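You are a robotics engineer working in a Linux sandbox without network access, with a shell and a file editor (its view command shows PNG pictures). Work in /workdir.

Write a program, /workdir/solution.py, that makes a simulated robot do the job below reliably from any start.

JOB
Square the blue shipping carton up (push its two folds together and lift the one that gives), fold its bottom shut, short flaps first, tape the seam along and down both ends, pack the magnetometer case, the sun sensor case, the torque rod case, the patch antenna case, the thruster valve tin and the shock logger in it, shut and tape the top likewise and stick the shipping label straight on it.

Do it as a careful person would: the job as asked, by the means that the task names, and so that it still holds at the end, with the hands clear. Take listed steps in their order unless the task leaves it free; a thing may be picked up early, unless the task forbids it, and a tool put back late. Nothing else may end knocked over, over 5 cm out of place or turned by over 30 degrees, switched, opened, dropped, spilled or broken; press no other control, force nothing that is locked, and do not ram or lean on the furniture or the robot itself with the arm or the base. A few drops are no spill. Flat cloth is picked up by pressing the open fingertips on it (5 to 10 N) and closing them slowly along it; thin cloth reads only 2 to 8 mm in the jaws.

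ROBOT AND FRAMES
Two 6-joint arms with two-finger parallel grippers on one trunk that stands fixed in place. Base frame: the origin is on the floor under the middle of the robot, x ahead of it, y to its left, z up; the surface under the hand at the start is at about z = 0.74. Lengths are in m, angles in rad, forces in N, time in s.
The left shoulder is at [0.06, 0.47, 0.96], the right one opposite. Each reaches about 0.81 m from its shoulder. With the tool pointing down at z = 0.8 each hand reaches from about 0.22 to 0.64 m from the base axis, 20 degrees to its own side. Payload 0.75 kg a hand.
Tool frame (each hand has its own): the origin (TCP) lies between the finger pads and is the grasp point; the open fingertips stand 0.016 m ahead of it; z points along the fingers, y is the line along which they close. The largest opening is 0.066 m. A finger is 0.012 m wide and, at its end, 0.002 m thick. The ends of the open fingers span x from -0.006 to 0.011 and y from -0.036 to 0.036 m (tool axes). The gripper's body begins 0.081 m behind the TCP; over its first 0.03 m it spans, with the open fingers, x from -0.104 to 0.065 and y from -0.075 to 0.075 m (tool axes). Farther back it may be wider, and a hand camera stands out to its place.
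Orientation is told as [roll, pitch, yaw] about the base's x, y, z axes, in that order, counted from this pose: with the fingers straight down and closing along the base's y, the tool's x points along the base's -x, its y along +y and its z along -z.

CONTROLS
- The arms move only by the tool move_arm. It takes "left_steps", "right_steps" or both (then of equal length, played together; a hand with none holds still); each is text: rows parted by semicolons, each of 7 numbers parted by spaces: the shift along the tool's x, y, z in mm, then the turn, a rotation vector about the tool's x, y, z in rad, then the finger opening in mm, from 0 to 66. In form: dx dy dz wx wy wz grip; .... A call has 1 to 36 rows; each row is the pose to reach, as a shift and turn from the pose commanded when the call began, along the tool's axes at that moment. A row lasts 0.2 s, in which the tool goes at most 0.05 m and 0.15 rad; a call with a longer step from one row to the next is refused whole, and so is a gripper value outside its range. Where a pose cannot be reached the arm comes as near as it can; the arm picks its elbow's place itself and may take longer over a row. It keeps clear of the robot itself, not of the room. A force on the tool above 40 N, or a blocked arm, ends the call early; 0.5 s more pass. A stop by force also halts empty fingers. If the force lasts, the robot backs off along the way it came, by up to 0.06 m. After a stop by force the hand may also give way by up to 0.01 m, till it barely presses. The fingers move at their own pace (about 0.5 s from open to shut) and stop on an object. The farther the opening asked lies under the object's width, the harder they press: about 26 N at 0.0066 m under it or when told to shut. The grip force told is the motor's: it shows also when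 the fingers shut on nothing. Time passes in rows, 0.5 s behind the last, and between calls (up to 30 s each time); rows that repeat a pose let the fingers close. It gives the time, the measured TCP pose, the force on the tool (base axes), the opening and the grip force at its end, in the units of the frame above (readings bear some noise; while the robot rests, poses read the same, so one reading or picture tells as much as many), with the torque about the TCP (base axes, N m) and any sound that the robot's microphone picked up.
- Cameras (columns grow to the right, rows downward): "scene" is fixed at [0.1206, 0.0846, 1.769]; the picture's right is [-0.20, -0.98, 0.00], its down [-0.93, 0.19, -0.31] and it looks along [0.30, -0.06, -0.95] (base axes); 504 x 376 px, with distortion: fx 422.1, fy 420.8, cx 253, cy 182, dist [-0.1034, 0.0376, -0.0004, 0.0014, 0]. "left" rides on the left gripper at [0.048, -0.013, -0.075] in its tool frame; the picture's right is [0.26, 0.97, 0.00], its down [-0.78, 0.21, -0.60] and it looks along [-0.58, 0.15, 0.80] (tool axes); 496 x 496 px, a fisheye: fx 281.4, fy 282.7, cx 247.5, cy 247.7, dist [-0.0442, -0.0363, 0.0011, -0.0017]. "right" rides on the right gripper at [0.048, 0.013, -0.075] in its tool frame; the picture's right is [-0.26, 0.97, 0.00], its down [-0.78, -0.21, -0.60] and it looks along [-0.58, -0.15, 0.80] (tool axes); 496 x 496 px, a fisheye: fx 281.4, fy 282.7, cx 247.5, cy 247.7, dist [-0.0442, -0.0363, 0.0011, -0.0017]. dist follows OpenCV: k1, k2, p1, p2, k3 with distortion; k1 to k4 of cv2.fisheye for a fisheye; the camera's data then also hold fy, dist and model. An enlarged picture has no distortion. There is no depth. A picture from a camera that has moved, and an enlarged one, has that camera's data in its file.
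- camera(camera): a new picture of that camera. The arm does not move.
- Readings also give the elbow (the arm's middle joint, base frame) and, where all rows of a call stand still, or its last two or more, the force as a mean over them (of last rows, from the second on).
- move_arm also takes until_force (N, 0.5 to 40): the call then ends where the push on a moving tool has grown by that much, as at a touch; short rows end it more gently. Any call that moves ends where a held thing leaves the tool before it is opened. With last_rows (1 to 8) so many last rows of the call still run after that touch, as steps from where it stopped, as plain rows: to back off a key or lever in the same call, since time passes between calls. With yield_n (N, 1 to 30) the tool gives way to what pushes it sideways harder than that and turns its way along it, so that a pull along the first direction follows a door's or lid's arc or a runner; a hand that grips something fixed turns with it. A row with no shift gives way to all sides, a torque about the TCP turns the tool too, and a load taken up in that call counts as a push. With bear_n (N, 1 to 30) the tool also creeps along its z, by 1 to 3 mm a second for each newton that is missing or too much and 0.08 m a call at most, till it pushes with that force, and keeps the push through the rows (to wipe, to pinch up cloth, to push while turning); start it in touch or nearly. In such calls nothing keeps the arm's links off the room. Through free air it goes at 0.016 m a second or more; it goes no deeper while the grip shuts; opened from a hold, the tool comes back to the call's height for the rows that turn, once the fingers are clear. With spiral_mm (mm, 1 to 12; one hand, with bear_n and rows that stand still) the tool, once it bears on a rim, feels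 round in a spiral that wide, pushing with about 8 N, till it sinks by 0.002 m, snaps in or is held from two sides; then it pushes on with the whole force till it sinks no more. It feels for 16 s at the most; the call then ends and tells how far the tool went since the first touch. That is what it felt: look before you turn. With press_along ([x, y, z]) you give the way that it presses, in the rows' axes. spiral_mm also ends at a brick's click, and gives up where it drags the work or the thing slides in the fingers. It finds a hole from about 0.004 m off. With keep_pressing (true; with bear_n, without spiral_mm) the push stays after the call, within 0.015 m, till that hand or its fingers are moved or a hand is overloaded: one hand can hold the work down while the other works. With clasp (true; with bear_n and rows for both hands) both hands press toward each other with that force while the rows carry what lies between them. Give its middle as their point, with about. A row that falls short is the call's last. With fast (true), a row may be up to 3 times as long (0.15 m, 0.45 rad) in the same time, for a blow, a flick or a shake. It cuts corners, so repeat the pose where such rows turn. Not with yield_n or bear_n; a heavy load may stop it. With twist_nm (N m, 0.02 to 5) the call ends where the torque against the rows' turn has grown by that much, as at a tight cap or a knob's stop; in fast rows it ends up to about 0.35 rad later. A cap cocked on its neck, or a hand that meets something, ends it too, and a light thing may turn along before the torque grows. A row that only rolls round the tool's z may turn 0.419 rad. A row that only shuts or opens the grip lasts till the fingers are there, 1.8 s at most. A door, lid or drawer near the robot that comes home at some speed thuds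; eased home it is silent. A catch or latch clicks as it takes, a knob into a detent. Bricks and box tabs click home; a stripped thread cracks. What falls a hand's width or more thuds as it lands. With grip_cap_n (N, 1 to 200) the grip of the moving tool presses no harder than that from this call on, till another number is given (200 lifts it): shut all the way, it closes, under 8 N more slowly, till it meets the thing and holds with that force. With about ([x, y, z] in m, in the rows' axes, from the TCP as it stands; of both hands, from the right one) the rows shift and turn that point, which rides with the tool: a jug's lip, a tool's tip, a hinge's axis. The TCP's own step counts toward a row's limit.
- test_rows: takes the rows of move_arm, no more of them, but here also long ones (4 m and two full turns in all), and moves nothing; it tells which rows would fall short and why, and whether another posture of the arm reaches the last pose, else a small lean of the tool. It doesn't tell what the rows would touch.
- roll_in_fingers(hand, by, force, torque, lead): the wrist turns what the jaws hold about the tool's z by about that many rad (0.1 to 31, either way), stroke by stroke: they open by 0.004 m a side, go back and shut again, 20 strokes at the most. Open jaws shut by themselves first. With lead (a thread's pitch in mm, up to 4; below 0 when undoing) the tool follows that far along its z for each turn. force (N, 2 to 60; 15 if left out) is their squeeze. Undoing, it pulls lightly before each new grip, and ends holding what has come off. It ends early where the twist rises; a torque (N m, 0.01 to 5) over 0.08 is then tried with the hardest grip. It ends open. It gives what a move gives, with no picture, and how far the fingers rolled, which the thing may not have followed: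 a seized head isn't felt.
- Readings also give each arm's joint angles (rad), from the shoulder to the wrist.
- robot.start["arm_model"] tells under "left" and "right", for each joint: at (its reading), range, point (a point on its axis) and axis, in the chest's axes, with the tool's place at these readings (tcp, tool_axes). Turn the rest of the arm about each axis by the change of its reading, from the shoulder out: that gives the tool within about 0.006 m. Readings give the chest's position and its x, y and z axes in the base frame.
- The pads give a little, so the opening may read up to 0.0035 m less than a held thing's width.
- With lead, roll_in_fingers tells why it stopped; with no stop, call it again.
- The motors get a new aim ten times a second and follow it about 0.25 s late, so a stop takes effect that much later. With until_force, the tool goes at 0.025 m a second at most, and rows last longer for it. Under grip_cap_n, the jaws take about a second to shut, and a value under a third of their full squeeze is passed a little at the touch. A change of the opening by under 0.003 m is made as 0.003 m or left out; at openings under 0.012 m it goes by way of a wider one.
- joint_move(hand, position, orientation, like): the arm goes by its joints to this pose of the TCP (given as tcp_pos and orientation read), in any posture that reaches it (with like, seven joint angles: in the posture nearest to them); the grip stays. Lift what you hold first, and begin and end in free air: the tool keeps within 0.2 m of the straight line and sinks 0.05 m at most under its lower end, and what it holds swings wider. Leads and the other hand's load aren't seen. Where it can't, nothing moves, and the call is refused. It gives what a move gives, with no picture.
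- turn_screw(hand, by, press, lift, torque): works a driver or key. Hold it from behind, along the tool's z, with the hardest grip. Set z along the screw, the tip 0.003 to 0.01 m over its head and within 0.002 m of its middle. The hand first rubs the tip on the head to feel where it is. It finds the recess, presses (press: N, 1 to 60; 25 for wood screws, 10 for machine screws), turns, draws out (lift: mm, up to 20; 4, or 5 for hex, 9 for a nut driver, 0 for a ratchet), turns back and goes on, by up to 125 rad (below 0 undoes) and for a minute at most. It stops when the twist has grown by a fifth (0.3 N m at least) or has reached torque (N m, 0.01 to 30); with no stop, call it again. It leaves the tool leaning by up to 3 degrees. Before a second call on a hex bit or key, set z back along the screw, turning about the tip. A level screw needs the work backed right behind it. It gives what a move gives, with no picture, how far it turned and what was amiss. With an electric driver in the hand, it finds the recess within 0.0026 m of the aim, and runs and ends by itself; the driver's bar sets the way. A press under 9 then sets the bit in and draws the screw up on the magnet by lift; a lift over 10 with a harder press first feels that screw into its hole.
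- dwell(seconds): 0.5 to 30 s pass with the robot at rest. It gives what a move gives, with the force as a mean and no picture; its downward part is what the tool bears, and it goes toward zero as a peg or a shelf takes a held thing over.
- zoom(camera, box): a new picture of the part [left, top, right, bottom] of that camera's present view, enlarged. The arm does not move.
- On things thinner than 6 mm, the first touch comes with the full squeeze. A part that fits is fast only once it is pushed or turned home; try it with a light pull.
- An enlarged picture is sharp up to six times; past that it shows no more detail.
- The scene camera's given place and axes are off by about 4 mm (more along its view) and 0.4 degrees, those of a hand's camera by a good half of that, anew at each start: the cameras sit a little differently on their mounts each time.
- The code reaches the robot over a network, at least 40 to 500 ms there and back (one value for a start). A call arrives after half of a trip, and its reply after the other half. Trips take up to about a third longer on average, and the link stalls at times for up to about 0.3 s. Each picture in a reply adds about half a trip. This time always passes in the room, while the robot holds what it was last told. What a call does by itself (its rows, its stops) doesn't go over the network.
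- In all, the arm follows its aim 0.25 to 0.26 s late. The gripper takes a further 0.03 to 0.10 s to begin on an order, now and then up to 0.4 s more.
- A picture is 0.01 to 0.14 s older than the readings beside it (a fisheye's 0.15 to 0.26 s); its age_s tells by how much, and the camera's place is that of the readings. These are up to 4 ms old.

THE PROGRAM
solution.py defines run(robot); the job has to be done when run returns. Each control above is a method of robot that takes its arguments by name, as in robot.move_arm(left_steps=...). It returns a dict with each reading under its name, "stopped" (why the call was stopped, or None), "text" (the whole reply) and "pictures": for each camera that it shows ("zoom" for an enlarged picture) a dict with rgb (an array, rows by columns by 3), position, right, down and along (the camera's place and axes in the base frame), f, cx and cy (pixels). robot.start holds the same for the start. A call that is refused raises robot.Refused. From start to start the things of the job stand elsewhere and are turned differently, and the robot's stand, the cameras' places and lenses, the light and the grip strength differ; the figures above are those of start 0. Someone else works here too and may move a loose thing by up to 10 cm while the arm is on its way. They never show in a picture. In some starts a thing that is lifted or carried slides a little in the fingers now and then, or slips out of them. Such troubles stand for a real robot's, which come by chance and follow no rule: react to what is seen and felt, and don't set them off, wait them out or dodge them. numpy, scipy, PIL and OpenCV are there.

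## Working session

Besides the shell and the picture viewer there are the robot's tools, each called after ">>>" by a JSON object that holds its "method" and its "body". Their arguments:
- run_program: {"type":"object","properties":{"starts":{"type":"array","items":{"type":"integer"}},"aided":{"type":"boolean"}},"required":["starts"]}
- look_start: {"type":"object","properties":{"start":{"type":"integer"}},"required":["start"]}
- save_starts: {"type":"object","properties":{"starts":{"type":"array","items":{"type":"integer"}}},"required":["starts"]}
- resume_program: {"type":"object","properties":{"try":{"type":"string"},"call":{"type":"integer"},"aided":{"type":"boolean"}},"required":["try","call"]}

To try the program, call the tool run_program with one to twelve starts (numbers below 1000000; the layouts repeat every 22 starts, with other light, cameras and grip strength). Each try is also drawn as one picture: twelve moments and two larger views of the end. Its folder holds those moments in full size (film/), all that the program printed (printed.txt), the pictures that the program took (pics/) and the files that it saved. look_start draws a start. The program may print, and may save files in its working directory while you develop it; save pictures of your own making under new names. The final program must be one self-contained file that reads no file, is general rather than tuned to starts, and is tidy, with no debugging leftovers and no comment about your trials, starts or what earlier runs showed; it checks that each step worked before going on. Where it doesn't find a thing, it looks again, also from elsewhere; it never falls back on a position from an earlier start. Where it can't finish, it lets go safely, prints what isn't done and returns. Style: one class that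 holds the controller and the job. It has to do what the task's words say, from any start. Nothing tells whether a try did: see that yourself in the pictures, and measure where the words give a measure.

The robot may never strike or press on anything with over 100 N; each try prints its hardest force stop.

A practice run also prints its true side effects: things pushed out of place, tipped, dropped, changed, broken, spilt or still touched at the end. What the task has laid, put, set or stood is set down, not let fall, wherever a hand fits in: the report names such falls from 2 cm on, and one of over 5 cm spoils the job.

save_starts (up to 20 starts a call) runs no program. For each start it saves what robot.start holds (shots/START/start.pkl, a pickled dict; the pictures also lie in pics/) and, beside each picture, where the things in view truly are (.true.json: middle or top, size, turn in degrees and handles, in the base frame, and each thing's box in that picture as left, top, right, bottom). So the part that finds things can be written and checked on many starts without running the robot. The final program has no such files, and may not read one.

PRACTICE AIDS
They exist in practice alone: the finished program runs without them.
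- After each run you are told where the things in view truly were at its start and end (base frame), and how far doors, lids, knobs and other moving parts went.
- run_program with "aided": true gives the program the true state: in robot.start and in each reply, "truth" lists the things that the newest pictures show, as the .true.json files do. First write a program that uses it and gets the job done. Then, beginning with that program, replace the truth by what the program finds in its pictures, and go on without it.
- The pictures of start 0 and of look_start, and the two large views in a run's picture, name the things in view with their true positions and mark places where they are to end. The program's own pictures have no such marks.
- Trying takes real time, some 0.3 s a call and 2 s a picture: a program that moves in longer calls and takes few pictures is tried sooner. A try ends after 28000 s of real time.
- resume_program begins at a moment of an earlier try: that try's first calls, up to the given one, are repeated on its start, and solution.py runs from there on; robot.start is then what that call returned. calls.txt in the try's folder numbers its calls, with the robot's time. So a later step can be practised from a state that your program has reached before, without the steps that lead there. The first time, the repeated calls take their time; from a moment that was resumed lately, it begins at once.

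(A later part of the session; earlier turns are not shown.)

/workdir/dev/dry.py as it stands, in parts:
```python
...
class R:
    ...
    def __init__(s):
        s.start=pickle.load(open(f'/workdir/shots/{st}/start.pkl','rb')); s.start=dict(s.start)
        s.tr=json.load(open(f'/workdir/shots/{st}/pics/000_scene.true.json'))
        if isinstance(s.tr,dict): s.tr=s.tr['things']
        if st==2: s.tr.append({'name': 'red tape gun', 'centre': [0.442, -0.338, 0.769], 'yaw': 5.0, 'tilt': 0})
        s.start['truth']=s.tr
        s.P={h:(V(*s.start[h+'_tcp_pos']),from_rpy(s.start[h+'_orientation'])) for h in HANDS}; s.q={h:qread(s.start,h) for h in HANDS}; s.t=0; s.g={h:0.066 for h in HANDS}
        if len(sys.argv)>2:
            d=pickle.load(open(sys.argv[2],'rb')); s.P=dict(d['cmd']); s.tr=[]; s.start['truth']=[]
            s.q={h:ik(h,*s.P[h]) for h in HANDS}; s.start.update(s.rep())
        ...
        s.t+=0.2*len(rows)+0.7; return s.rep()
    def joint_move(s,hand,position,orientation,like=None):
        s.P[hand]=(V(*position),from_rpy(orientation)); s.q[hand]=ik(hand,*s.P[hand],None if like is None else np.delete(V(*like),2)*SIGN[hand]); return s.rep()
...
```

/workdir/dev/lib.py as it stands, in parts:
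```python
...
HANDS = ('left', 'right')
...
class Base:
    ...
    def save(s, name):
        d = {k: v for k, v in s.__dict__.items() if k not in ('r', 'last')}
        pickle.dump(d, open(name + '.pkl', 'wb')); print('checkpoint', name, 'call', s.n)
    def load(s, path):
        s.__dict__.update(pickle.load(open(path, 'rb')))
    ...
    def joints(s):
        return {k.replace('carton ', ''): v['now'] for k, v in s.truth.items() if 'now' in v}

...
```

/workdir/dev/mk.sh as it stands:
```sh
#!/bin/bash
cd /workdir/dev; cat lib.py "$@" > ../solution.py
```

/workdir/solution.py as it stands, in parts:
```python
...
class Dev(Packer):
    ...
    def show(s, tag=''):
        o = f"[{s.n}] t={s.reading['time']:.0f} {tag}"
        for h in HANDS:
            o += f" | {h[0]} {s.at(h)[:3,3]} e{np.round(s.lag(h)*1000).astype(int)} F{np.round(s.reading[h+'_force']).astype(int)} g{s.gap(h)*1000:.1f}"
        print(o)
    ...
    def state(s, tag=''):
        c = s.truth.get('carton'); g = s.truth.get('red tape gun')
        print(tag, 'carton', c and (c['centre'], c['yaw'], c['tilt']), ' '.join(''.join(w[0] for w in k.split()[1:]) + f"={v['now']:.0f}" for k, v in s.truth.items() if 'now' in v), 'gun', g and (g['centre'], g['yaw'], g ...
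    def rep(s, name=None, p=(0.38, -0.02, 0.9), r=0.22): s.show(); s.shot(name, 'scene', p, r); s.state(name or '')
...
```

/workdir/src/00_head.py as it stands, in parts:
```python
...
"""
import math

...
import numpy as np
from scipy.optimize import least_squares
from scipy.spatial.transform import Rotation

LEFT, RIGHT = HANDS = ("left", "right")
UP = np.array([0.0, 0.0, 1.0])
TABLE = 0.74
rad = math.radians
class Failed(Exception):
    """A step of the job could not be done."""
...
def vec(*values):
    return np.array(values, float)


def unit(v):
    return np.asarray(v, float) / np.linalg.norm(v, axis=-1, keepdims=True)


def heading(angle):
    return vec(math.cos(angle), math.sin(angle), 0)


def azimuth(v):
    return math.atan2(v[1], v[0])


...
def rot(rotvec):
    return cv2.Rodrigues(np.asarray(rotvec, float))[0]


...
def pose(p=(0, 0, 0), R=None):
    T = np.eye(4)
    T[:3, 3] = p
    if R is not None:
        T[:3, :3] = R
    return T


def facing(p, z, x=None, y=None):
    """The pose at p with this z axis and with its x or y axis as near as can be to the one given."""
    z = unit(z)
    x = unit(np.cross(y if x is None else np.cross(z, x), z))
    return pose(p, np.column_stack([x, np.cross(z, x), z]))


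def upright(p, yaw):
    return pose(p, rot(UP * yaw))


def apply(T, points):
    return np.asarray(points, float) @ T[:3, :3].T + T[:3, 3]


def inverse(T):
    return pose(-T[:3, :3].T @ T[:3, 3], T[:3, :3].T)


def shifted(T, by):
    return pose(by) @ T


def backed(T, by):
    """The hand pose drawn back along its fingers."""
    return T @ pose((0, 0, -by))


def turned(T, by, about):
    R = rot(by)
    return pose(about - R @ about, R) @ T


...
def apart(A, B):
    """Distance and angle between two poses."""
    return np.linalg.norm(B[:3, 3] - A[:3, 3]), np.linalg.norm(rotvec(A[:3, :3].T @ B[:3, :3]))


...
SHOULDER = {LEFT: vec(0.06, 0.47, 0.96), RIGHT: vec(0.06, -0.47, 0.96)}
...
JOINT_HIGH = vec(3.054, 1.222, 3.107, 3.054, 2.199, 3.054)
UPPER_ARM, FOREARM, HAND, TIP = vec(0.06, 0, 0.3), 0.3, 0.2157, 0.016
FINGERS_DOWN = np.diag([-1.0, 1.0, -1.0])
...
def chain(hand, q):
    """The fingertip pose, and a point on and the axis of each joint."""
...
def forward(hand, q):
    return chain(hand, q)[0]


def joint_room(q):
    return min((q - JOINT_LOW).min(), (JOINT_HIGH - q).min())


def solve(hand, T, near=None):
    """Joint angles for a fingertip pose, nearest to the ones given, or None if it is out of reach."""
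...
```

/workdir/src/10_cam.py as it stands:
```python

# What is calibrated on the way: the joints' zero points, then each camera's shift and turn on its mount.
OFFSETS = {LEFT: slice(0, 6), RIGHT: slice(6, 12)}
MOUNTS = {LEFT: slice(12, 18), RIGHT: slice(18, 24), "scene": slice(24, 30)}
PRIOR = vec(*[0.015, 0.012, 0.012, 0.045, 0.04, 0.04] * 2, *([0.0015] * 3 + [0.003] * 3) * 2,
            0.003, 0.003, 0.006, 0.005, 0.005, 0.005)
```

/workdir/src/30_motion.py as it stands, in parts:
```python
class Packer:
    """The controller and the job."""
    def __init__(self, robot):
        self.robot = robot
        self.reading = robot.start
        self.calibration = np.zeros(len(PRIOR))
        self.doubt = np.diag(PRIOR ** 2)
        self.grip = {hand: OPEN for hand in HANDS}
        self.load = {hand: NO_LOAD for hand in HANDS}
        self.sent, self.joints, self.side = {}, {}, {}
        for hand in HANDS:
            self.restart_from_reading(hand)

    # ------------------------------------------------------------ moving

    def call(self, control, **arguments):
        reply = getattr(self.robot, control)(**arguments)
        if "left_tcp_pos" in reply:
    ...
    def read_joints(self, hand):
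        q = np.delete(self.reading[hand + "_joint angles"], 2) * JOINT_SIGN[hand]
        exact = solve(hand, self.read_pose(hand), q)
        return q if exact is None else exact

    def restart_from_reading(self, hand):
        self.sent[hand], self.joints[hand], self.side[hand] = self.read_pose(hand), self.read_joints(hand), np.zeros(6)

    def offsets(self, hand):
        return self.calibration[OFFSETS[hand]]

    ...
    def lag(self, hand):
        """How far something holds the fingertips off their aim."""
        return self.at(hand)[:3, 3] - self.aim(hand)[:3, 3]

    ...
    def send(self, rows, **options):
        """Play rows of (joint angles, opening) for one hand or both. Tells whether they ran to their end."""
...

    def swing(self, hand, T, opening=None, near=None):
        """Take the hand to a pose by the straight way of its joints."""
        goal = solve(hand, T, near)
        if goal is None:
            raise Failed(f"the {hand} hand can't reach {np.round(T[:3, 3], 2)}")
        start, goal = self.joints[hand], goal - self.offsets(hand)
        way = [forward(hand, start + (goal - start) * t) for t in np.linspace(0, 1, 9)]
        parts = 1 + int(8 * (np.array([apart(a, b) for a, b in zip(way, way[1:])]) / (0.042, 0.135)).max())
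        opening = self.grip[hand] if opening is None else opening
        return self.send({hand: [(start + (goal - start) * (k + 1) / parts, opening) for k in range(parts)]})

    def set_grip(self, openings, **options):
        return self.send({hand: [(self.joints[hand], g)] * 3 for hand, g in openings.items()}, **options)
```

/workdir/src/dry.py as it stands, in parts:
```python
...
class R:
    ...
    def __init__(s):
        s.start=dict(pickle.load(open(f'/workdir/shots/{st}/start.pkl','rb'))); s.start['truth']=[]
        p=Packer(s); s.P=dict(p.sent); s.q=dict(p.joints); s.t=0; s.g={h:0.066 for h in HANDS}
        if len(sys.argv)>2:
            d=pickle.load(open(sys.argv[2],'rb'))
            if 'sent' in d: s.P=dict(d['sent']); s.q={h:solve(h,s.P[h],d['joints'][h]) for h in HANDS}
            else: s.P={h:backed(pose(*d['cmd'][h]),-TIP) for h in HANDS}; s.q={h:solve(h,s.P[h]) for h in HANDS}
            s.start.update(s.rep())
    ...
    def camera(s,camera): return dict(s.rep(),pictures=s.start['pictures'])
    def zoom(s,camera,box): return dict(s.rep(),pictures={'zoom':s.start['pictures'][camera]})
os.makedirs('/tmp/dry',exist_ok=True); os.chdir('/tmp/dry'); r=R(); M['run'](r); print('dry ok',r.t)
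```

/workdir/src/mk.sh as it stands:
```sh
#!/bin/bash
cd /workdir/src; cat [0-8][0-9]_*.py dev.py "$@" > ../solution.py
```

View /tmp/a.png

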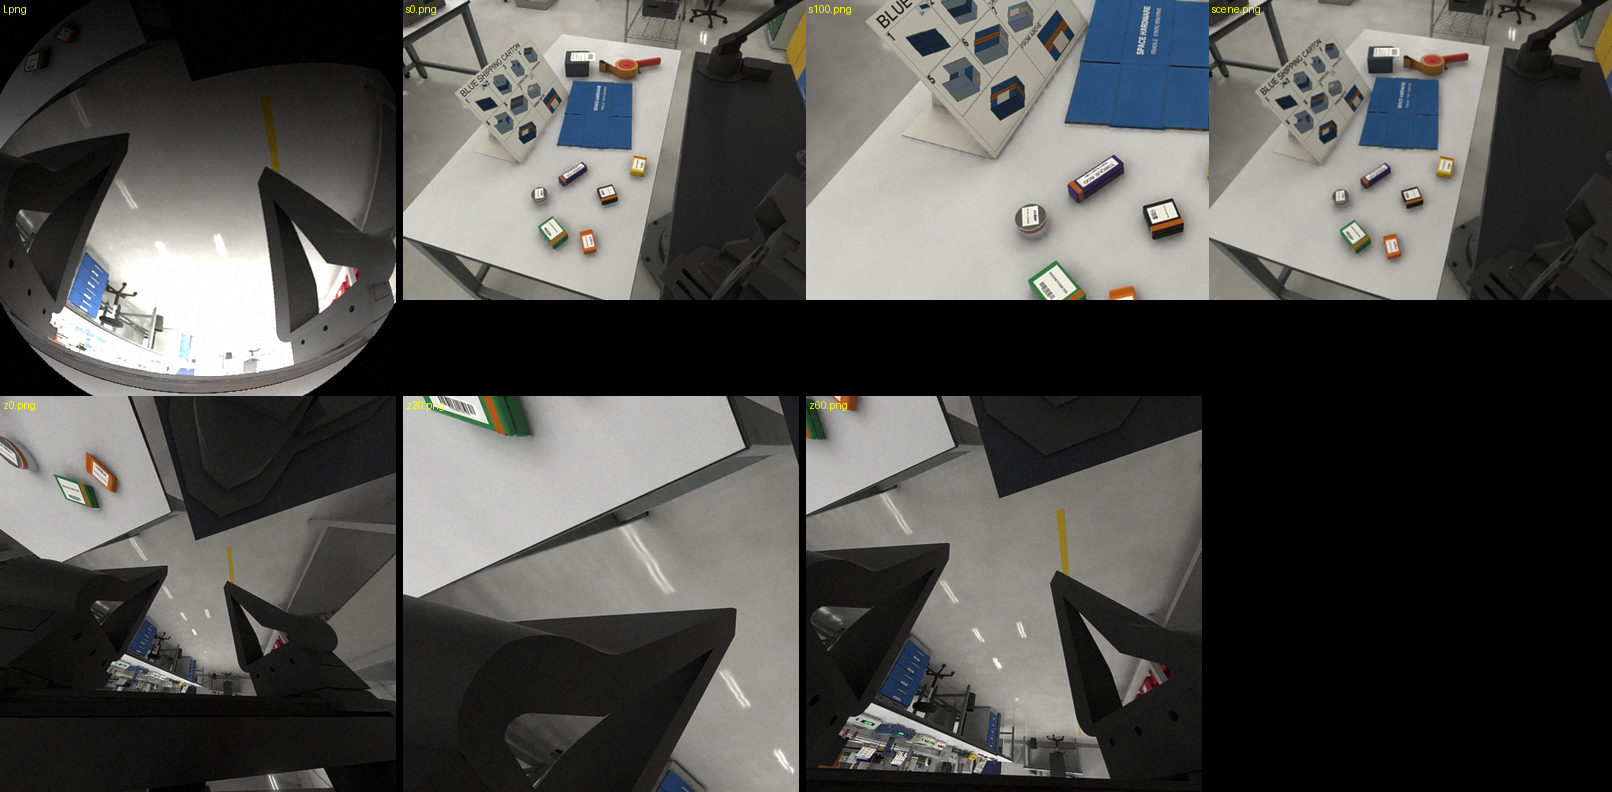

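```bash
cd /workdir/src; rm 10_cam.py; cat > 05_shapes.py <<'E'


# ---------------------------------------------------------------- shapes
# The robot is a set of balls (x, y, z, radius). A thing is a set of boxes, each its middle and three half edges.

CORNERS = np.array([(x, y, z) for x in (-1, 1) for y in (-1, 1) for z in (-1, 1)])
EDGES = np.array([(a, b) for a in range(8) for b in range(a) if a ^ b in (1, 2, 4)])


def beads(*capsules):
    """Balls strung closely along capsules that are given as (from, to, radius)."""
    return np.array([[*p, r] for a, b, r in capsules
                     for p in np.linspace(a, b, 1 + math.ceil(math.dist(a, b) / max(r, 0.012)))])


def box(middle, size):
    return np.array([[middle, *np.diag(size) / 2]], float)


def placed(T, boxes):
    return np.concatenate([apply(T, boxes[:, :1]), boxes[:, 1:] @ T[:3, :3].T], axis=1)


def drum(middle, radius, height, sides=24):
    slat = box((0, 0, 0), (2 * radius * math.cos(math.pi / sides / 2), 2 * math.pi * radius / sides, height))
    return np.vstack([placed(upright(middle, 2 * math.pi * k / sides), slat) for k in range(sides // 2)])


def corners(boxes):
    return boxes[:, :1] + CORNERS @ boxes[:, 1:]


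def balls_round(boxes, radius=0.012):
    """Balls along the edges of boxes."""
    return beads(*[(a, b, radius) for a, b in corners(boxes)[:, EDGES].reshape(-1, 2, 3)]) * (1, 1, 1, 0.3)


def clearance(balls, boxes):
    half = np.linalg.norm(boxes[:, 1:], axis=2)
    axes = boxes[:, 1:] / half[..., None]
    local = (balls[:, :3] @ axes.reshape(-1, 3).T).reshape(len(balls), -1, 3) - (axes * boxes[:, :1]).sum(2)
    return (np.linalg.norm(np.maximum(np.abs(local) - half, 0), axis=2) - balls[:, 3:]).min()


FINGER = beads(((0.002, 0.001, -0.006), (-0.018, 0.01, -0.05), 0.007),
               ((0.002, 0.001, -0.006), (0.01, 0.01, -0.05), 0.007),
               ((-0.018, 0.01, -0.05), (-0.028, 0.018, -0.085), 0.012),
               ((0.01, 0.01, -0.05), (0.012, 0.018, -0.085), 0.012))
PALM = beads(((-0.022, -0.06, -0.112), (-0.022, 0.06, -0.112), 0.015),
             ((0.01, -0.06, -0.112), (0.01, 0.06, -0.112), 0.015),
             ((-0.004, 0, -0.135), (0, 0, -0.2), 0.04),
             ((-0.04, 0, -0.145), (-0.086, 0, -0.13), 0.03),
             ((0.03, 0, -0.115), (0.05, 0, -0.098), 0.016))


def finger_balls(opening):
    finger = FINGER + (0, opening / 2, 0, 0)
    return np.vstack([finger, finger * (1, -1, 1, 1)])


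def arm_balls(hand, q, opening, *held):
    """The fingers, the rest of the gripper, what it holds, and the arm."""
    T, (shoulder, _, elbow, wrist, _, _), _ = chain(hand, q)
    near = np.vstack([finger_balls(opening), PALM, *held])
    links = np.vstack([np.linspace(shoulder, elbow, 7), np.linspace(elbow, wrist, 9)])
    return np.vstack([np.c_[apply(T, near[:, :3]), near[:, 3]], np.c_[links, [0.06] * 8 + [0.04] * 8]])


# The carton's frame lies in its middle, x along its length and z toward the flaps that are worked on.
# Its sides are counted from the long one at -y, anticlockwise. Flaps are at 0 when straight and at 90 degrees when shut.
CARD, LENGTH, WIDTH, FLAP = 0.0035, 0.24, 0.17, 0.0855
HINGE, SLOT = (0.0505, 0.047), (0.0024, 0.004)
SQUARE = rad(90)


def carton_boxes(shear, upper, lower):
    side = WIDTH * heading(shear)
    nooks = np.array([vec(x * LENGTH, 0, 0) + y * side for x, y in ((-1, -1), (1, -1), (1, 1), (-1, 1))]) / 2
    boxes = []
    for i, (a, b) in enumerate(zip(nooks, np.roll(nooks, -1, 0))):
        along = unit(b - a)
        out = vec(along[1], -along[0], 0)
        middle = (a + b + out * CARD) / 2
        boxes.append([middle, (b - a) / 2 + along * 0.001, UP * HINGE[i % 2], out * CARD / 2])
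        for z, angle in ((UP, upper[i]), (-UP, lower)):
            flap = (z * math.cos(angle) - out * math.sin(angle)) * FLAP / 2
            boxes.append([middle + z * HINGE[i % 2] + flap, (b - a) / 2 - along * SLOT[i % 2], flap,
                          (out * math.cos(angle) + z * math.sin(angle)) * CARD / 2])
    return np.array(boxes)


CARTON, GUN, LABEL = "carton", "tape gun", "shipping label"
ITEMS = {"magnetometer case": (0.075, 0.05, 0.028), "sun sensor case": (0.07, 0.045, 0.026),
         "torque rod case": (0.1, 0.028, 0.028), "patch antenna case": (0.055, 0.052, 0.022),
         "thruster valve tin": (0.048, 0.048, 0.032), "shock logger": (0.06, 0.036, 0.02)}
MAGNETOMETER, SUN_SENSOR, ROD, ANTENNA, TIN, LOGGER = ITEMS
ROLLER = vec(0.141, -0.05, 0)
SHAPES = {name: box((0, 0, 0), size) for name, size in ITEMS.items()}
SHAPES[TIN] = drum((0, 0, 0), ITEMS[TIN][0] / 2, ITEMS[TIN][2])
SHAPES[LABEL] = box((0, 0, 0), (0.114, 0.076, 0.0004))
SHAPES[GUN] = np.vstack([box((-0.0915, -0.018, -0.012), (0.123, 0.024, 0.032)), drum((0.028, 0.01, 0.002), 0.053, 0.048),
                         drum(ROLLER, 0.0125, 0.054, 8)])
PLATFORM = box((-0.12, 0, 0.533), (0.6, 1.4, 0.6))
E
cat > 10_sight.py <<'E'


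# ---------------------------------------------------------------- pictures
# A view is an enlarged picture, which has no distortion: rgb, the camera's pose, its focal length and its centre.

def camera_pose(picture):
    return pose(picture["position"], np.column_stack([picture[axis] for axis in ("right", "down", "along")]))


def project(view, points):
    p = apply(inverse(view["pose"]), points)
    return view["centre"] + view["f"] * p[..., :2] / np.maximum(p[..., 2:], 0.004)


def on_level(view, pixels, z):
    rays = np.c_[(np.reshape(pixels, (-1, 2)) - view["centre"]) / view["f"], np.ones(np.size(pixels) // 2)]
    rays, eye = rays @ view["pose"][:3, :3].T, view["pose"][:3, 3]
    return eye + rays * (z - eye[2]) / rays[:, 2:]


def lens_pixels(lens, p):
    """Where points, given in a camera's own axes, lie in its plain picture."""
    off = np.linalg.norm(p[:, :2], axis=1, keepdims=True) + 1e-9
    r = np.minimum(np.arctan2(off, p[:, 2:]), 1.1)
    if lens.get("model") != "fisheye":
        r = np.tan(r)
    k1, k2 = lens.get("dist", (0, 0))[:2]
    return vec(lens["cx"], lens["cy"]) + lens["f"] * p[:, :2] / off * r * (1 + k1 * r ** 2 + k2 * r ** 4)


def sample(image, pixels):
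    at = np.asarray(pixels, np.float32).reshape(-1, pixels.shape[-2], 2)
    values = cv2.remap(image, at, None, cv2.INTER_LINEAR, borderMode=cv2.BORDER_REPLICATE)
    return values.reshape(pixels.shape[:-1] + image.shape[2:])


def silhouette(view, boxes):
    mask = np.zeros(view["rgb"].shape[:2], np.uint8)
    points = corners(boxes)
    ahead = (apply(inverse(view["pose"]), points)[..., 2] > 0.01).sum(1) >= 4
    for outline in np.clip(project(view, points[ahead]), -8000, 8000):
        cv2.fillConvexPoly(mask, cv2.convexHull(np.round(outline * 8).astype(np.int32)), 255, shift=3)
    return mask


def rim(view, boxes, count=140):
    """Points on the outline of boxes: their edges, their shares along these, and the outward normals in the picture."""
    mask = silhouette(view, boxes)
    contours = cv2.findContours(mask, cv2.RETR_LIST, cv2.CHAIN_APPROX_NONE)[0]
    pixels = np.vstack([c[:, 0] for c in contours] + [np.zeros((2, 2))])
    pixels = pixels[::1 + len(pixels) // count]
    ends = corners(boxes)[:, EDGES].reshape(-1, 2, 3)
    a, b = project(view, ends).transpose(1, 0, 2)
    share = np.clip(((pixels[:, None] - a) * (b - a)).sum(2) / (((b - a) ** 2).sum(1) + 1e-9), 0, 1)
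    miss = np.linalg.norm(a + share[..., None] * (b - a) - pixels[:, None], axis=2)
    edge = miss.argmin(1)
    share = share[np.arange(len(edge)), edge]
    normal = unit((b - a)[edge, ::-1] * (1, -1) + 1e-9)
    across = sample(mask, pixels[:, None] + normal[:, None] * vec(-5, -2.5, 2.5, 5)[:, None]) > 127
    good = (across[:, :2] != across[:, 2:][:, ::-1]).all(1) & (across[:, 0] == across[:, 1]) & (miss.min(1) < 1.5)
    near, far = np.maximum(apply(inverse(view["pose"]), ends[edge])[..., 2].T, 0.004)
    share = share * near / (share * near + (1 - share) * far)
    return edge[good], share[good, None], (normal * np.where(across[:, :1], 1, -1))[good]


def rim_points(boxes, edge, share):
    ends = corners(boxes)[:, EDGES].reshape(-1, 2, 3)[edge]
    return ends[:, 0] * (1 - share) + ends[:, 1] * share


def find_edges(view, likeness, pixels, normals, reach):
    """How far along its normal each pixel is from where the likeness ends (or nan), and whether that place is in sight."""
    step = np.maximum(reach / 10, 1)
    t = np.arange(-14, 15)
    at = pixels[:, None] + normals[:, None] * (step[:, None] * t)[..., None]
    like, colour = sample(likeness, at), sample(view["rgb"].astype(np.float32), at)
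    hidden = (sample(view["hidden"], at) > 0) | (at < 1).any(2) | (at > np.subtract(likeness.shape[::-1], 2)).any(2)
    k, rows = np.arange(4, len(t) - 4), np.arange(len(pixels))
    blind = hidden[:, k - 3] | hidden[:, k] | hidden[:, k + 3]
    drop = np.where(blind, 0, sum(like[:, k - j] - like[:, k + j] for j in (1, 2, 3)) / 3)
    best = (drop - 0.25 * np.abs(t[k]) * (step / reach)[:, None]).argmax(1)
    strip = colour[rows[:, None], k[best, None] + np.arange(-4, 5)]
    inner, outer = strip[:, :2].mean(1, keepdims=True), strip[:, -2:].mean(1, keepdims=True)
    cover = ((strip[:, 2:7] - outer) * (inner - outer)).sum(2) / (((inner - outer) ** 2).sum(2) + 1)
    offset = (t[k[best]] - 2.5 + np.clip(cover, 0, 1).sum(1)) * step
    return np.where(drop[rows, best] > 0.4, offset, np.nan), ~blind[:, len(k) // 2]


def likeness(name, rgb):
    """How much each pixel looks like a thing, from 0 to 1."""
    r, g, b = cv2.split(cv2.GaussianBlur(rgb.astype(np.float32), (0, 0), 0.7))
    return np.clip((b - r) / (r + g + b + 20) / 0.2, 0, 1)


# What is estimated on the way: each arm's zero points and the play in its joints, each camera's shift and turn on
# its mount, each thing's shift and turn from where it was taken to be, and the carton's shear and upper flaps.
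SCENE, FOLDS = "scene", "folds"
SPREADS = {FOLDS: np.ones(5), ("mount", SCENE): vec(0.003, 0.003, 0.006, 0.005, 0.005, 0.005),
           **{("mount", hand): vec(0.0015, 0.0015, 0.0015, 0.003, 0.003, 0.003) for hand in HANDS},
           **{("zero", hand): vec(0.015, 0.012, 0.012, 0.045, 0.04, 0.04) for hand in HANDS},
           **{("play", hand): vec(0.003, 0.003, 0.003, 0.005, 0.005, 0.005) for hand in HANDS},
           **{name: np.ones(6) for name in (CARTON, *SHAPES)}}
PART = {key: slice(end - len(spread), end)
        for (key, spread), end in zip(SPREADS.items(), np.cumsum([len(s) for s in SPREADS.values()]))}
EXACT = 1e-4
E
python3 - <<'E'
s=open('30_motion.py').read()
a=s.index('        self.calibration = np.zeros'); b=s.index('        self.grip = ')
s=s[:a]+'''        self.state = np.zeros(sum(len(spread) for spread in SPREADS.values()))
        self.doubt = np.diag(np.concatenate(list(SPREADS.values())) ** 2)
        self.base, self.lower_flaps = {}, 0
        self.fixtures = {"platform": PLATFORM, "table": box((0.7, 0, TABLE - 0.1), (1.1, 2.4, 0.2))}
        self.held = {hand: [] for hand in HANDS}
'''+s[b:]
s=s.replace('''            self.restart_from_reading(hand)

    # ------------------------------------------------------------ moving''','''            self.restart_from_reading(hand)
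        self.lenses = robot.start["pictures"]
        self.mounts = {hand: inverse(self.sent[hand]) @ camera_pose(self.lenses[hand]) for hand in HANDS}
        self.random = np.random.default_rng(0)

    # ------------------------------------------------------------ moving''')
s=s.replace("return self.calibration[OFFSETS[hand]]",'return self.state[PART["zero", hand]] + self.state[PART["play", hand]]')
a=s.index('    def swing('); b=s.index('    def set_grip')
s=s[:a]+s[b:]+'''
    # ------------------------------------------------------------ finding a way

    def surroundings(self, *but):
        """The boxes of all that is known to stand about, save the things named."""
        return np.vstack([boxes for name, boxes in self.fixtures.items() if name not in but]
                         + [self.boxes(name) for name in self.base if name not in but])

    def balls(self, hand, q=None):
        return arm_balls(hand, self.joints[hand] + self.offsets(hand) if q is None else q, self.grip[hand], *self.held[hand])

    def room(self, hand, *but):
        """A function that tells how far the arm, at some joint angles, keeps from all else."""
        boxes, other = self.surroundings(*but), self.balls(OTHER[hand])

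        def gap(q):
            balls = self.balls(hand, q)
            return min(clearance(balls, boxes), (cdist(balls[:, :3], other[:, :3]) - balls[:, 3:] - other[:, 3]).min())
        return gap

    def way(self, hand, goal):
        """The shortest clear way to some joint angles that is found among postures round its two ends."""
        start, gap = self.joints[hand] + self.offsets(hand), self.room(hand)
        ends = [(forward(hand, q), q, gap(q)) for q in (start, goal)]

        def clear(q):
            T = forward(hand, q)
            needed = min(0.035, *[own - 0.004 + 0.2 * np.dot(apart(T, end), (1, 0.1)) for end, _, own in ends])
            return joint_room(q) > 0.03 and gap(q) > needed

        def stops():
            for end, q, _ in ends:
                for by in (0.06, 0.12, 0.2):
                    for T in (backed(end, by), shifted(end, UP * by), shifted(backed(end, by), UP * by)):
                        yield solve(hand, T, q)
            for _ in range(60):
                q = start + (goal - start) * self.random.random()
                q[:3] += (PARK[hand] - q)[:3] * self.random.random(3) ** 2
                yield q + self.random.normal(0, 0.2, 6)

        nodes, checked, more = [start, goal], {}, stops()
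        while True:
            cost = cdist(np.multiply(nodes, SWING), np.multiply(nodes, SWING)) + 0.05
            for pair, good in checked.items():
                cost[pair] *= good
            before, route = dijkstra(cost, indices=0, return_predecessors=True)[1], [1]
            while route[0] > 0:
                route.insert(0, before[route[0]])
            if route[0] < 0:
                fresh = [q for q in more if q is not None and clear(q)]
                if not fresh:
                    return None
                nodes += fresh
                continue
            for pair in zip(route, route[1:]):
                if pair not in checked:
                    checked[pair] = all(map(clear, np.linspace(*[nodes[i] for i in pair], 3 + int(cost[pair] / 0.02))))
                if not checked[pair]:
                    break
            else:
                return [nodes[i] for i in route]

    def travel(self, hand, goal, opening=None, near=None, speed=0.2):
        """Take the hand through free air to a pose or to joint angles."""
        q = goal if np.ndim(goal) == 1 else solve(hand, goal, near)
        before, self.grip[hand] = self.grip[hand], self.grip[hand] if opening is None else opening
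        way = q is not None and self.way(hand, q)
        opening, self.grip[hand] = self.grip[hand], before
        if not way:
            raise Failed(f"there is no clear way for the {hand} hand")
        self.forget(("play", hand))
        rows = []
        for a, b in zip(way, way[1:]):
            poses = [forward(hand, q) for q in np.linspace(a, b, 9)]
            parts = 1 + int(8 * (np.array(list(map(apart, poses, poses[1:]))) / (0.2 * speed, 0.65 * speed)).max())
            rows += [(q - self.offsets(hand), opening) for q in np.linspace(a, b, parts + 1)[1:]]
        if not self.send({hand: rows}):
            raise Failed(f"the {hand} hand was stopped on its way")

    def park(self, *hands):
        for hand in hands:
            if np.abs(self.joints[hand] - PARK[hand]).max() > 0.2:
                self.travel(hand, PARK[hand])
'''
open('30_motion.py','w').write(s)
s=open('00_head.py').read()
s=s.replace("from scipy.optimize import least_squares\n","from scipy.sparse.csgraph import dijkstra\nfrom scipy.spatial.distance import cdist\n")
s=s.replace('HANDS = ("left", "right")\n','HANDS = ("left", "right")\nOTHER = {LEFT: RIGHT, RIGHT: LEFT}\n')
s=s.replace("UPPER_ARM, FOREARM,","PARK = {LEFT: vec(1, -0.75, 2.2, 0, 1.55, 0), RIGHT: vec(-1, -0.75, 2.2, 0, 1.55, 0)}\nSWING = vec(0.5, 0.5, 0.4, 0.2, 0.2, 0.15)  # about how far each joint moves the hand, in m a rad\nUPPER_ARM, FOREARM,")
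open('00_head.py','w').write(s)
E
cat > 40_seeing.py <<'E'

    # ------------------------------------------------------------ seeing

    def forget(self, key, spread=None, value=0):
        """Begin anew with one part of the estimate."""
        part = PART[key]
        self.state[part] = value
        self.doubt[part], self.doubt[:, part] = 0, 0
        self.doubt[part, part] = np.diag(np.square(SPREADS[key] if spread is None else spread))

    def expect(self, name, T, shift=0.03, turn=0.3):
        """Take a thing to lie at about this pose, unsure only of its place and its turn on the level."""
        self.base[name] = T
        self.forget(name, vec(shift, shift, 5 * EXACT, EXACT, EXACT, turn))

    def where(self, name, state=None):
        change, T = (self.state if state is None else state)[PART[name]], self.base[name]
        return shifted(turned(T, change[3:], T[:3, 3]), change[:3])

    def boxes(self, name, state=None):
        T = self.where(name, state)
        if name != CARTON:
            return placed(T, SHAPES[name])
        shear, *upper = (self.state if state is None else state)[PART[FOLDS]]
        boxes = placed(T, carton_boxes(shear, upper, self.lower_flaps))
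        boxes[:, 0, 2] += TABLE - corners(boxes)[..., 2].min() + T[2, 3] - self.base[name][2, 3]
        return boxes

    def true_camera(self, view, state):
        """The pose that the camera of a view truly had, and how the estimate shifts and turns that."""
        camera, T, frame = view["camera"], view["told"], view["told"][:3, :3]
        effect = np.zeros((6, len(state)))
        if camera != SCENE:
            q = view["joints"] + state[PART["zero", camera]] + state[PART["play", camera]]
            hand, points, axes = chain(camera, q)
            T = hand @ inverse(forward(camera, view["joints"])) @ T
            frame = T[:3, :3]
            effect[:, PART["zero", camera]] = effect[:, PART["play", camera]] = np.c_[np.cross(axes, T[:3, 3] - points), axes].T
        effect[:, PART["mount", camera]] = np.kron(np.eye(2), frame)
        mount = state[PART["mount", camera]]
        return T @ pose(mount[:3], rot(mount[3:])), effect

    def view(self, camera, points=None, margin=0.03):
        """An enlarged picture that takes in these points, or all there is to see."""
        lens = self.lenses[camera]
        size = np.array(lens["rgb"].shape[1::-1])
        low, high = np.zeros(2), size - 1.0
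        if camera != SCENE:
            self.call("dwell", seconds=0.5)
        if points is not None:
            T = camera_pose(lens) if camera == SCENE else self.at(camera) @ self.mounts[camera]
            p = apply(inverse(T), np.reshape(points, (-1, 3)))
            pixels = lens_pixels(lens, (p[:, None] + CORNERS * (margin, margin, 0)).reshape(-1, 3))
            middle, half = (pixels.min(0) + pixels.max(0)) / 2, np.maximum(np.ptp(pixels, axis=0) / 2, size / 14)
            low, high = np.clip(middle - half, 0, size - 41), np.clip(middle + half, 40, size - 1)
        picture = self.call("zoom", camera=camera, box=[int(v) for v in (*low, *high)])["pictures"]["zoom"]
        view = dict(camera=camera, rgb=picture["rgb"], told=camera_pose(picture), f=picture["f"],
                    centre=vec(picture["cx"], picture["cy"]), joints=camera in HANDS and self.read_joints(camera))
        view["pose"] = self.true_camera(view, self.state)[0]
        body = {hand: arm_balls(hand, self.read_joints(hand) + self.offsets(hand), self.gap(hand), *self.held[hand])
                for hand in HANDS}
        if camera != SCENE:
            body[camera] = body[camera][:2 * len(FINGER)]
        balls = np.vstack(list(body.values()))
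        cubes = np.concatenate([balls[:, None, :3], view["pose"][:3, :3].T * balls[:, 3, None, None]], axis=1)
        view["hidden"] = silhouette(view, cubes)
        return view

    def fit(self, name, view, reach):
        """Lay a thing's outline on a view. Gives the share of it that fits, the estimate and that one's doubt."""
        free = np.r_[PART[name], PART[FOLDS]] if name == CARTON else np.r_[PART[name]]
        view, state, like = dict(view), self.state.copy(), likeness(name, view["rgb"])
        known = np.linalg.inv(self.doubt)
        for reach in np.geomspace(max(reach, 0.004), 0.003, 3 + int(reach ** 0.5 * 25)):
            view["pose"], effect = self.true_camera(view, state)
            boxes = self.boxes(name, state)
            edge, share, normals = rim(view, boxes)
            if len(edge) < 12:
                return 0, self.state, self.doubt
            points = rim_points(boxes, edge, share)
            local = apply(inverse(view["pose"]), points)
            pixel = local[:, 2] / view["f"]
            miss, in_sight = find_edges(view, like, project(view, points), normals, np.maximum(reach / pixel, 3))
            found, miss = np.isfinite(miss), np.nan_to_num(miss) * pixel
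            across = np.c_[normals, -(normals * local[:, :2]).sum(1) / local[:, 2]] @ view["pose"][:3, :3].T
            slope = -np.c_[across, np.cross(points - view["pose"][:3, 3], across)] @ effect
            for i in free[np.diag(self.doubt)[free] > 2 * EXACT ** 2]:
                nudged = self.boxes(name, state + 1e-5 * (np.arange(len(state)) == i))
                slope[:, i] = ((rim_points(nudged, edge, share) - points) * across).sum(1) / 1e-5
            noise, step = np.hypot(0.0015, pixel) + (reach - 0.003) / 2, np.zeros(len(state))
            for _ in range(4):
                weight = found / noise ** 2 / (1 + ((miss - slope @ step) / np.maximum(reach / 3, pixel)) ** 2)
                sureness = known + slope.T * weight @ slope
                step = np.linalg.solve(sureness, slope.T @ (weight * miss) + known @ (self.state - state))
            state += step
        fits = found & (np.abs(miss - slope @ step) < 0.0012 + pixel)
        return fits.sum() / max(in_sight.sum(), 0.35 * len(edge)), state, np.linalg.inv(sureness)

    def see(self, name, camera=SCENE, reach=0.03, enough=0.55):
        """Look at a thing that is about where it is taken to be. Tells whether it was seen there."""
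        view = self.view(camera, corners(self.boxes(name)), reach + 0.01)
        share, state, doubt = self.fit(name, view, reach)
        if share >= enough:
            self.state, self.doubt = state, doubt
        return share >= enough

    def gaze(self, hand, point, distance, lean, roll):
        """Joint angles at which the hand's camera has a point ahead of the fingers; lean is outward and sideways."""
        out = unit((point - SHOULDER[hand]) * (1, 1, 0))
        along = unit(out * math.tan(lean[0]) + np.cross(UP, out) * math.tan(lean[1]) - UP)
        T = facing(point - along * distance, along, x=-rot(UP * roll) @ out)
        return solve(hand, T @ pose((-0.048, 0, 0)))

    def look_from_above(self, hand, point, distance, lean=(0.2, 0), roll=0.0):
        """Bring the hand's camera over a point, leaning outward as far as the reach needs. Tells whether it could."""
        gap = self.room(hand)
        for further, more in itertools.product((0, 0.06, 0.12), (0, 0.2, 0.4, 0.6)):
            q = self.gaze(hand, point, distance + further, (lean[0] + more, lean[1]), roll)
            if q is not None and gap(q) > 0.04:
                self.travel(hand, q)
                return True
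        return False
E
sed -i 's/^import math$/import itertools\nimport math/' 00_head.py
cat > dev.py <<'E'


import pickle, time
from PIL import Image
np.set_printoptions(precision=3, suppress=True, linewidth=200)
NAMES = {'blue shipping carton': CARTON, 'red tape gun': GUN}
class Dev(Packer):
    def __init__(s, robot):
        s.n = 0; s.truth = {}; s.views = []; s.note(robot.start); super().__init__(robot)
    def note(s, r):
        for t in r.get('truth', []) or []: s.truth[NAMES.get(t['name'], t['name'].replace('blue shipping carton ', ''))] = t
    def call(s, control, **k):
        s.n += 1; r = super().call(control, **k); s.note(r)
        if 'heard' in r.get('text', '') and 'rip' not in r['text']: print('   ', s.n, r['text'][r['text'].index('heard'):][:80].strip())
        if r.get('stopped'): s.show('STOP ' + str(r['stopped'])[:100])
        return r
    def show(s, tag=''):
        o = f"[{s.n}] t={s.reading['time']:.0f} {tag}"
        for h in HANDS:
            o += f" | {h[0]} {s.at(h)[:3,3]} e{np.round(s.lag(h)*1000).astype(int)} F{np.round(s.reading[h+'_force']).astype(int)} g{s.gap(h)*1000:.1f}"
        print(o)
    def save(s, name):
        pickle.dump({k: v for k, v in s.__dict__.items() if k not in ('robot', 'reading', 'views')}, open(name + '.pkl', 'wb')); print('checkpoint', name, 'call', s.n)
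    def restore(s, path): s.__dict__.update(pickle.load(open(path, 'rb')))
    def view(s, camera, points=None, margin=0.03):
        v = super().view(camera, points, margin); v['n'] = s.n; s.views.append(v); return v
    def drawn(s, name, view, state):
        v = dict(view, pose=s.true_camera(view, state)[0]); im = v['rgb'].copy(); im[v['hidden'] > 0] += np.uint8([25, 0, 0]) * (im[v['hidden'] > 0] < 200)
        b = s.boxes(name, state); e, sh, _ = rim(v, b)
        for u in project(v, rim_points(b, e, sh)): cv2.circle(im, tuple(np.round(u * 8).astype(int).tolist()), 8, (0, 255, 0), -1, shift=3)
        return im
    def fit(s, name, view, reach):
        r = super().fit(name, view, reach); T = s.where(name, r[1])
        if getattr(s, 'quiet', 0): return r
        Image.fromarray(s.drawn(name, view, r[1])).save(f"f{view['n']:04d}_{name.split()[0]}.png")
        print(f"  [{view['n']}] fit {name.split()[0]} {view['camera']} {r[0]:.2f} {T[:3,3]} {math.degrees(azimuth(T[:3,0])):.1f}", np.round(np.degrees(r[1][PART[FOLDS]])) if name == CARTON else '', np.round(np.degrees(r[1][PART['zero', view['camera']]] + r[1][PART['play', view['camera']]]), 1) if view['camera'] in HANDS else '')
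        return r
    def shot(s, name, cam=SCENE, p=None, r=0.22):
        v = s.view(cam, p, r)
        if name: Image.fromarray(v['rgb']).save(name + '.png')
        return v
    def told(s, tag=''):
        c = s.truth.get(CARTON); g = s.truth.get(GUN)
        print(tag, 'truth', c and (c['centre'], c['yaw'], c['tilt']), ' '.join(''.join(w[0] for w in k.split()) + f"={v['now']:.0f}" for k, v in s.truth.items() if 'now' in v), 'gun', g and (g['centre'], g['yaw'], g['tilt']))
    def rep(s, name=None, p=(0.38, -0.02, 0.9), r=0.22): s.show(); s.shot(name, SCENE, p, r); s.told(name or '')
E
cat > y0.py <<'E'
def run(robot):
    s = Dev(robot); D = {}
    s.park(RIGHT, LEFT); D['all'] = s.view(SCENE); D['table'] = s.view(SCENE, corners(box((0.5, 0, 0.76), (0.7, 1.3, 0))))
    c = s.truth[CARTON]; u = -heading(rad(c['yaw'])); s.expect(CARTON, facing(vec(*c['centre']) - u * 0.085, np.cross(u, -UP), x=u)); s.forget(FOLDS, vec(*[EXACT] * 5), vec(rad(2), 0, 0, 0, 0))
    for n in (*ITEMS, GUN, LABEL):
        t = s.truth[n]; s.expect(n, upright(t['centre'], rad(t['yaw'] + 90 * (n == LABEL)))); D[n, SCENE] = s.view(SCENE, corners(s.boxes(n)), 0.04)
    s.see(CARTON); C = s.where(CARTON)[:3, 3]
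    for h in HANDS:
        g = 1 if h == LEFT else -1
        for a, d, lean, roll in ((0.05, 0.26, (0.3, 0), 0.9 * g), (0.12, 0.17, (0.1, 0.5 * g), -0.3 * g), (0.0, 0.18, (0.7, 0), 0), (0.08, 0.2, (0.2, -0.5 * g), 1.3 * g)):
            if s.look_from_above(h, C + u * a * g, d, lean, roll): s.see(CARTON, h, 0.035)
        for n in (*ITEMS, GUN, LABEL):
            p = s.where(n)[:3, 3]
            if min(HANDS, key=lambda k: np.linalg.norm(SHOULDER[k] - p)) == h and s.look_from_above(h, p, 0.2 if n == GUN else 0.1): D[n, h] = s.view(h, corners(s.boxes(n)), 0.04)
        s.park(h)
    print(np.round(s.state[PART['mount', SCENE]] * 1000, 1), np.round((s.where(CARTON)[:3, 3] + u * 0.085 - c['centre']) * 1000, 1)[:2]); s.show()
    s.D = D; s.allviews = s.views; s.save('data')
E
python3 - <<'E'
s=open('dry.py').read()
s=s.replace("s.start['truth']=[]","s.start['truth']=json.load(open(f'/workdir/shots/{st}/pics/000_scene.true.json'))['things']+[dict(name='red tape gun',centre=[0.45,-0.5,0.769],yaw=5,tilt=0)]")
s=s.replace("    def zoom(s,camera,box): return dict(s.rep(),pictures={'zoom':s.start['pictures'][camera]})","""    def zoom(s,camera,box):
        p=dict(s.start['pictures'][camera])
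        if camera in HANDS: T=s.P[camera]@s.mounts[camera]; p.update(position=T[:3,3],right=T[:3,0],down=T[:3,1],along=T[:3,2],rgb=p['rgb']*0)
        return dict(s.rep(),pictures={'zoom':p})""").replace("p=Packer(s);","p=Packer(s); s.mounts=p.mounts;")
open('dry.py','w').write(s)
E
./mk.sh y0.py; time ./dry.py 2 | tail -20
```

```text
  [13] fit carton scene 0.83 [ 0.394 -0.021  0.742] 77.2 [2. 0. 0. 0. 0.] 
  [16] fit carton left 0.00 [ 0.394 -0.021  0.742] 77.2 [2. 0. 0. 0. 0.] [0. 0. 0. 0. 0. 0.]
  [19] fit carton left 0.00 [ 0.394 -0.021  0.742] 77.2 [2. 0. 0. 0. 0.] [0. 0. 0. 0. 0. 0.]
  [22] fit carton left 0.00 [ 0.394 -0.021  0.742] 77.2 [2. 0. 0. 0. 0.] [0. 0. 0. 0. 0. 0.]
  [25] fit carton left 0.00 [ 0.394 -0.021  0.742] 77.2 [2. 0. 0. 0. 0.] [0. 0. 0. 0. 0. 0.]
  [47] fit carton right 0.00 [ 0.394 -0.021  0.742] 77.2 [2. 0. 0. 0. 0.] [0. 0. 0. 0. 0. 0.]
  [50] fit carton right 0.00 [ 0.394 -0.021  0.742] 77.2 [2. 0. 0. 0. 0.] [0. 0. 0. 0. 0. 0.]
  [53] fit carton right 0.00 [ 0.394 -0.021  0.742] 77.2 [2. 0. 0. 0. 0.] [0. 0. 0. 0. 0. 0.]
  [56] fit carton right 0.00 [ 0.394 -0.021  0.742] 77.2 [2. 0. 0. 0. 0.] [0. 0. 0. 0. 0. 0.]
[-0.1 -0.4 -4.7 -1.8  1.3 -0.5] [ -5.3 -10.7]
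[63] t=72  | l [0.147 0.61  1.043] e[-3 -2  0] F[ 0  0 -1] g66.0 | r [ 0.147 -0.609  1.043] e[-3  2  0] F[0 0 0] g66.0
checkpoint data call 63
dry ok 71.60000000000001
real	0m1.448s
user	0m2.246s
sys	0m0.093s
```

```bash
cd /workdir/src; python3 - <<'E'
s=open('dev.py').read()
s=s.replace("NAMES = {","import builtins, os\ndef print(*a, **k):\n    if os.getcwd() == '/tmp/dry': return builtins.print(*a, **k)\n    with open('log.txt', 'a') as f: builtins.print(*a, **k, file=f)\nNAMES = {",1)
open('dev.py','w').write(s)
E
./mk.sh y0.py
```

```text
(no output)
```

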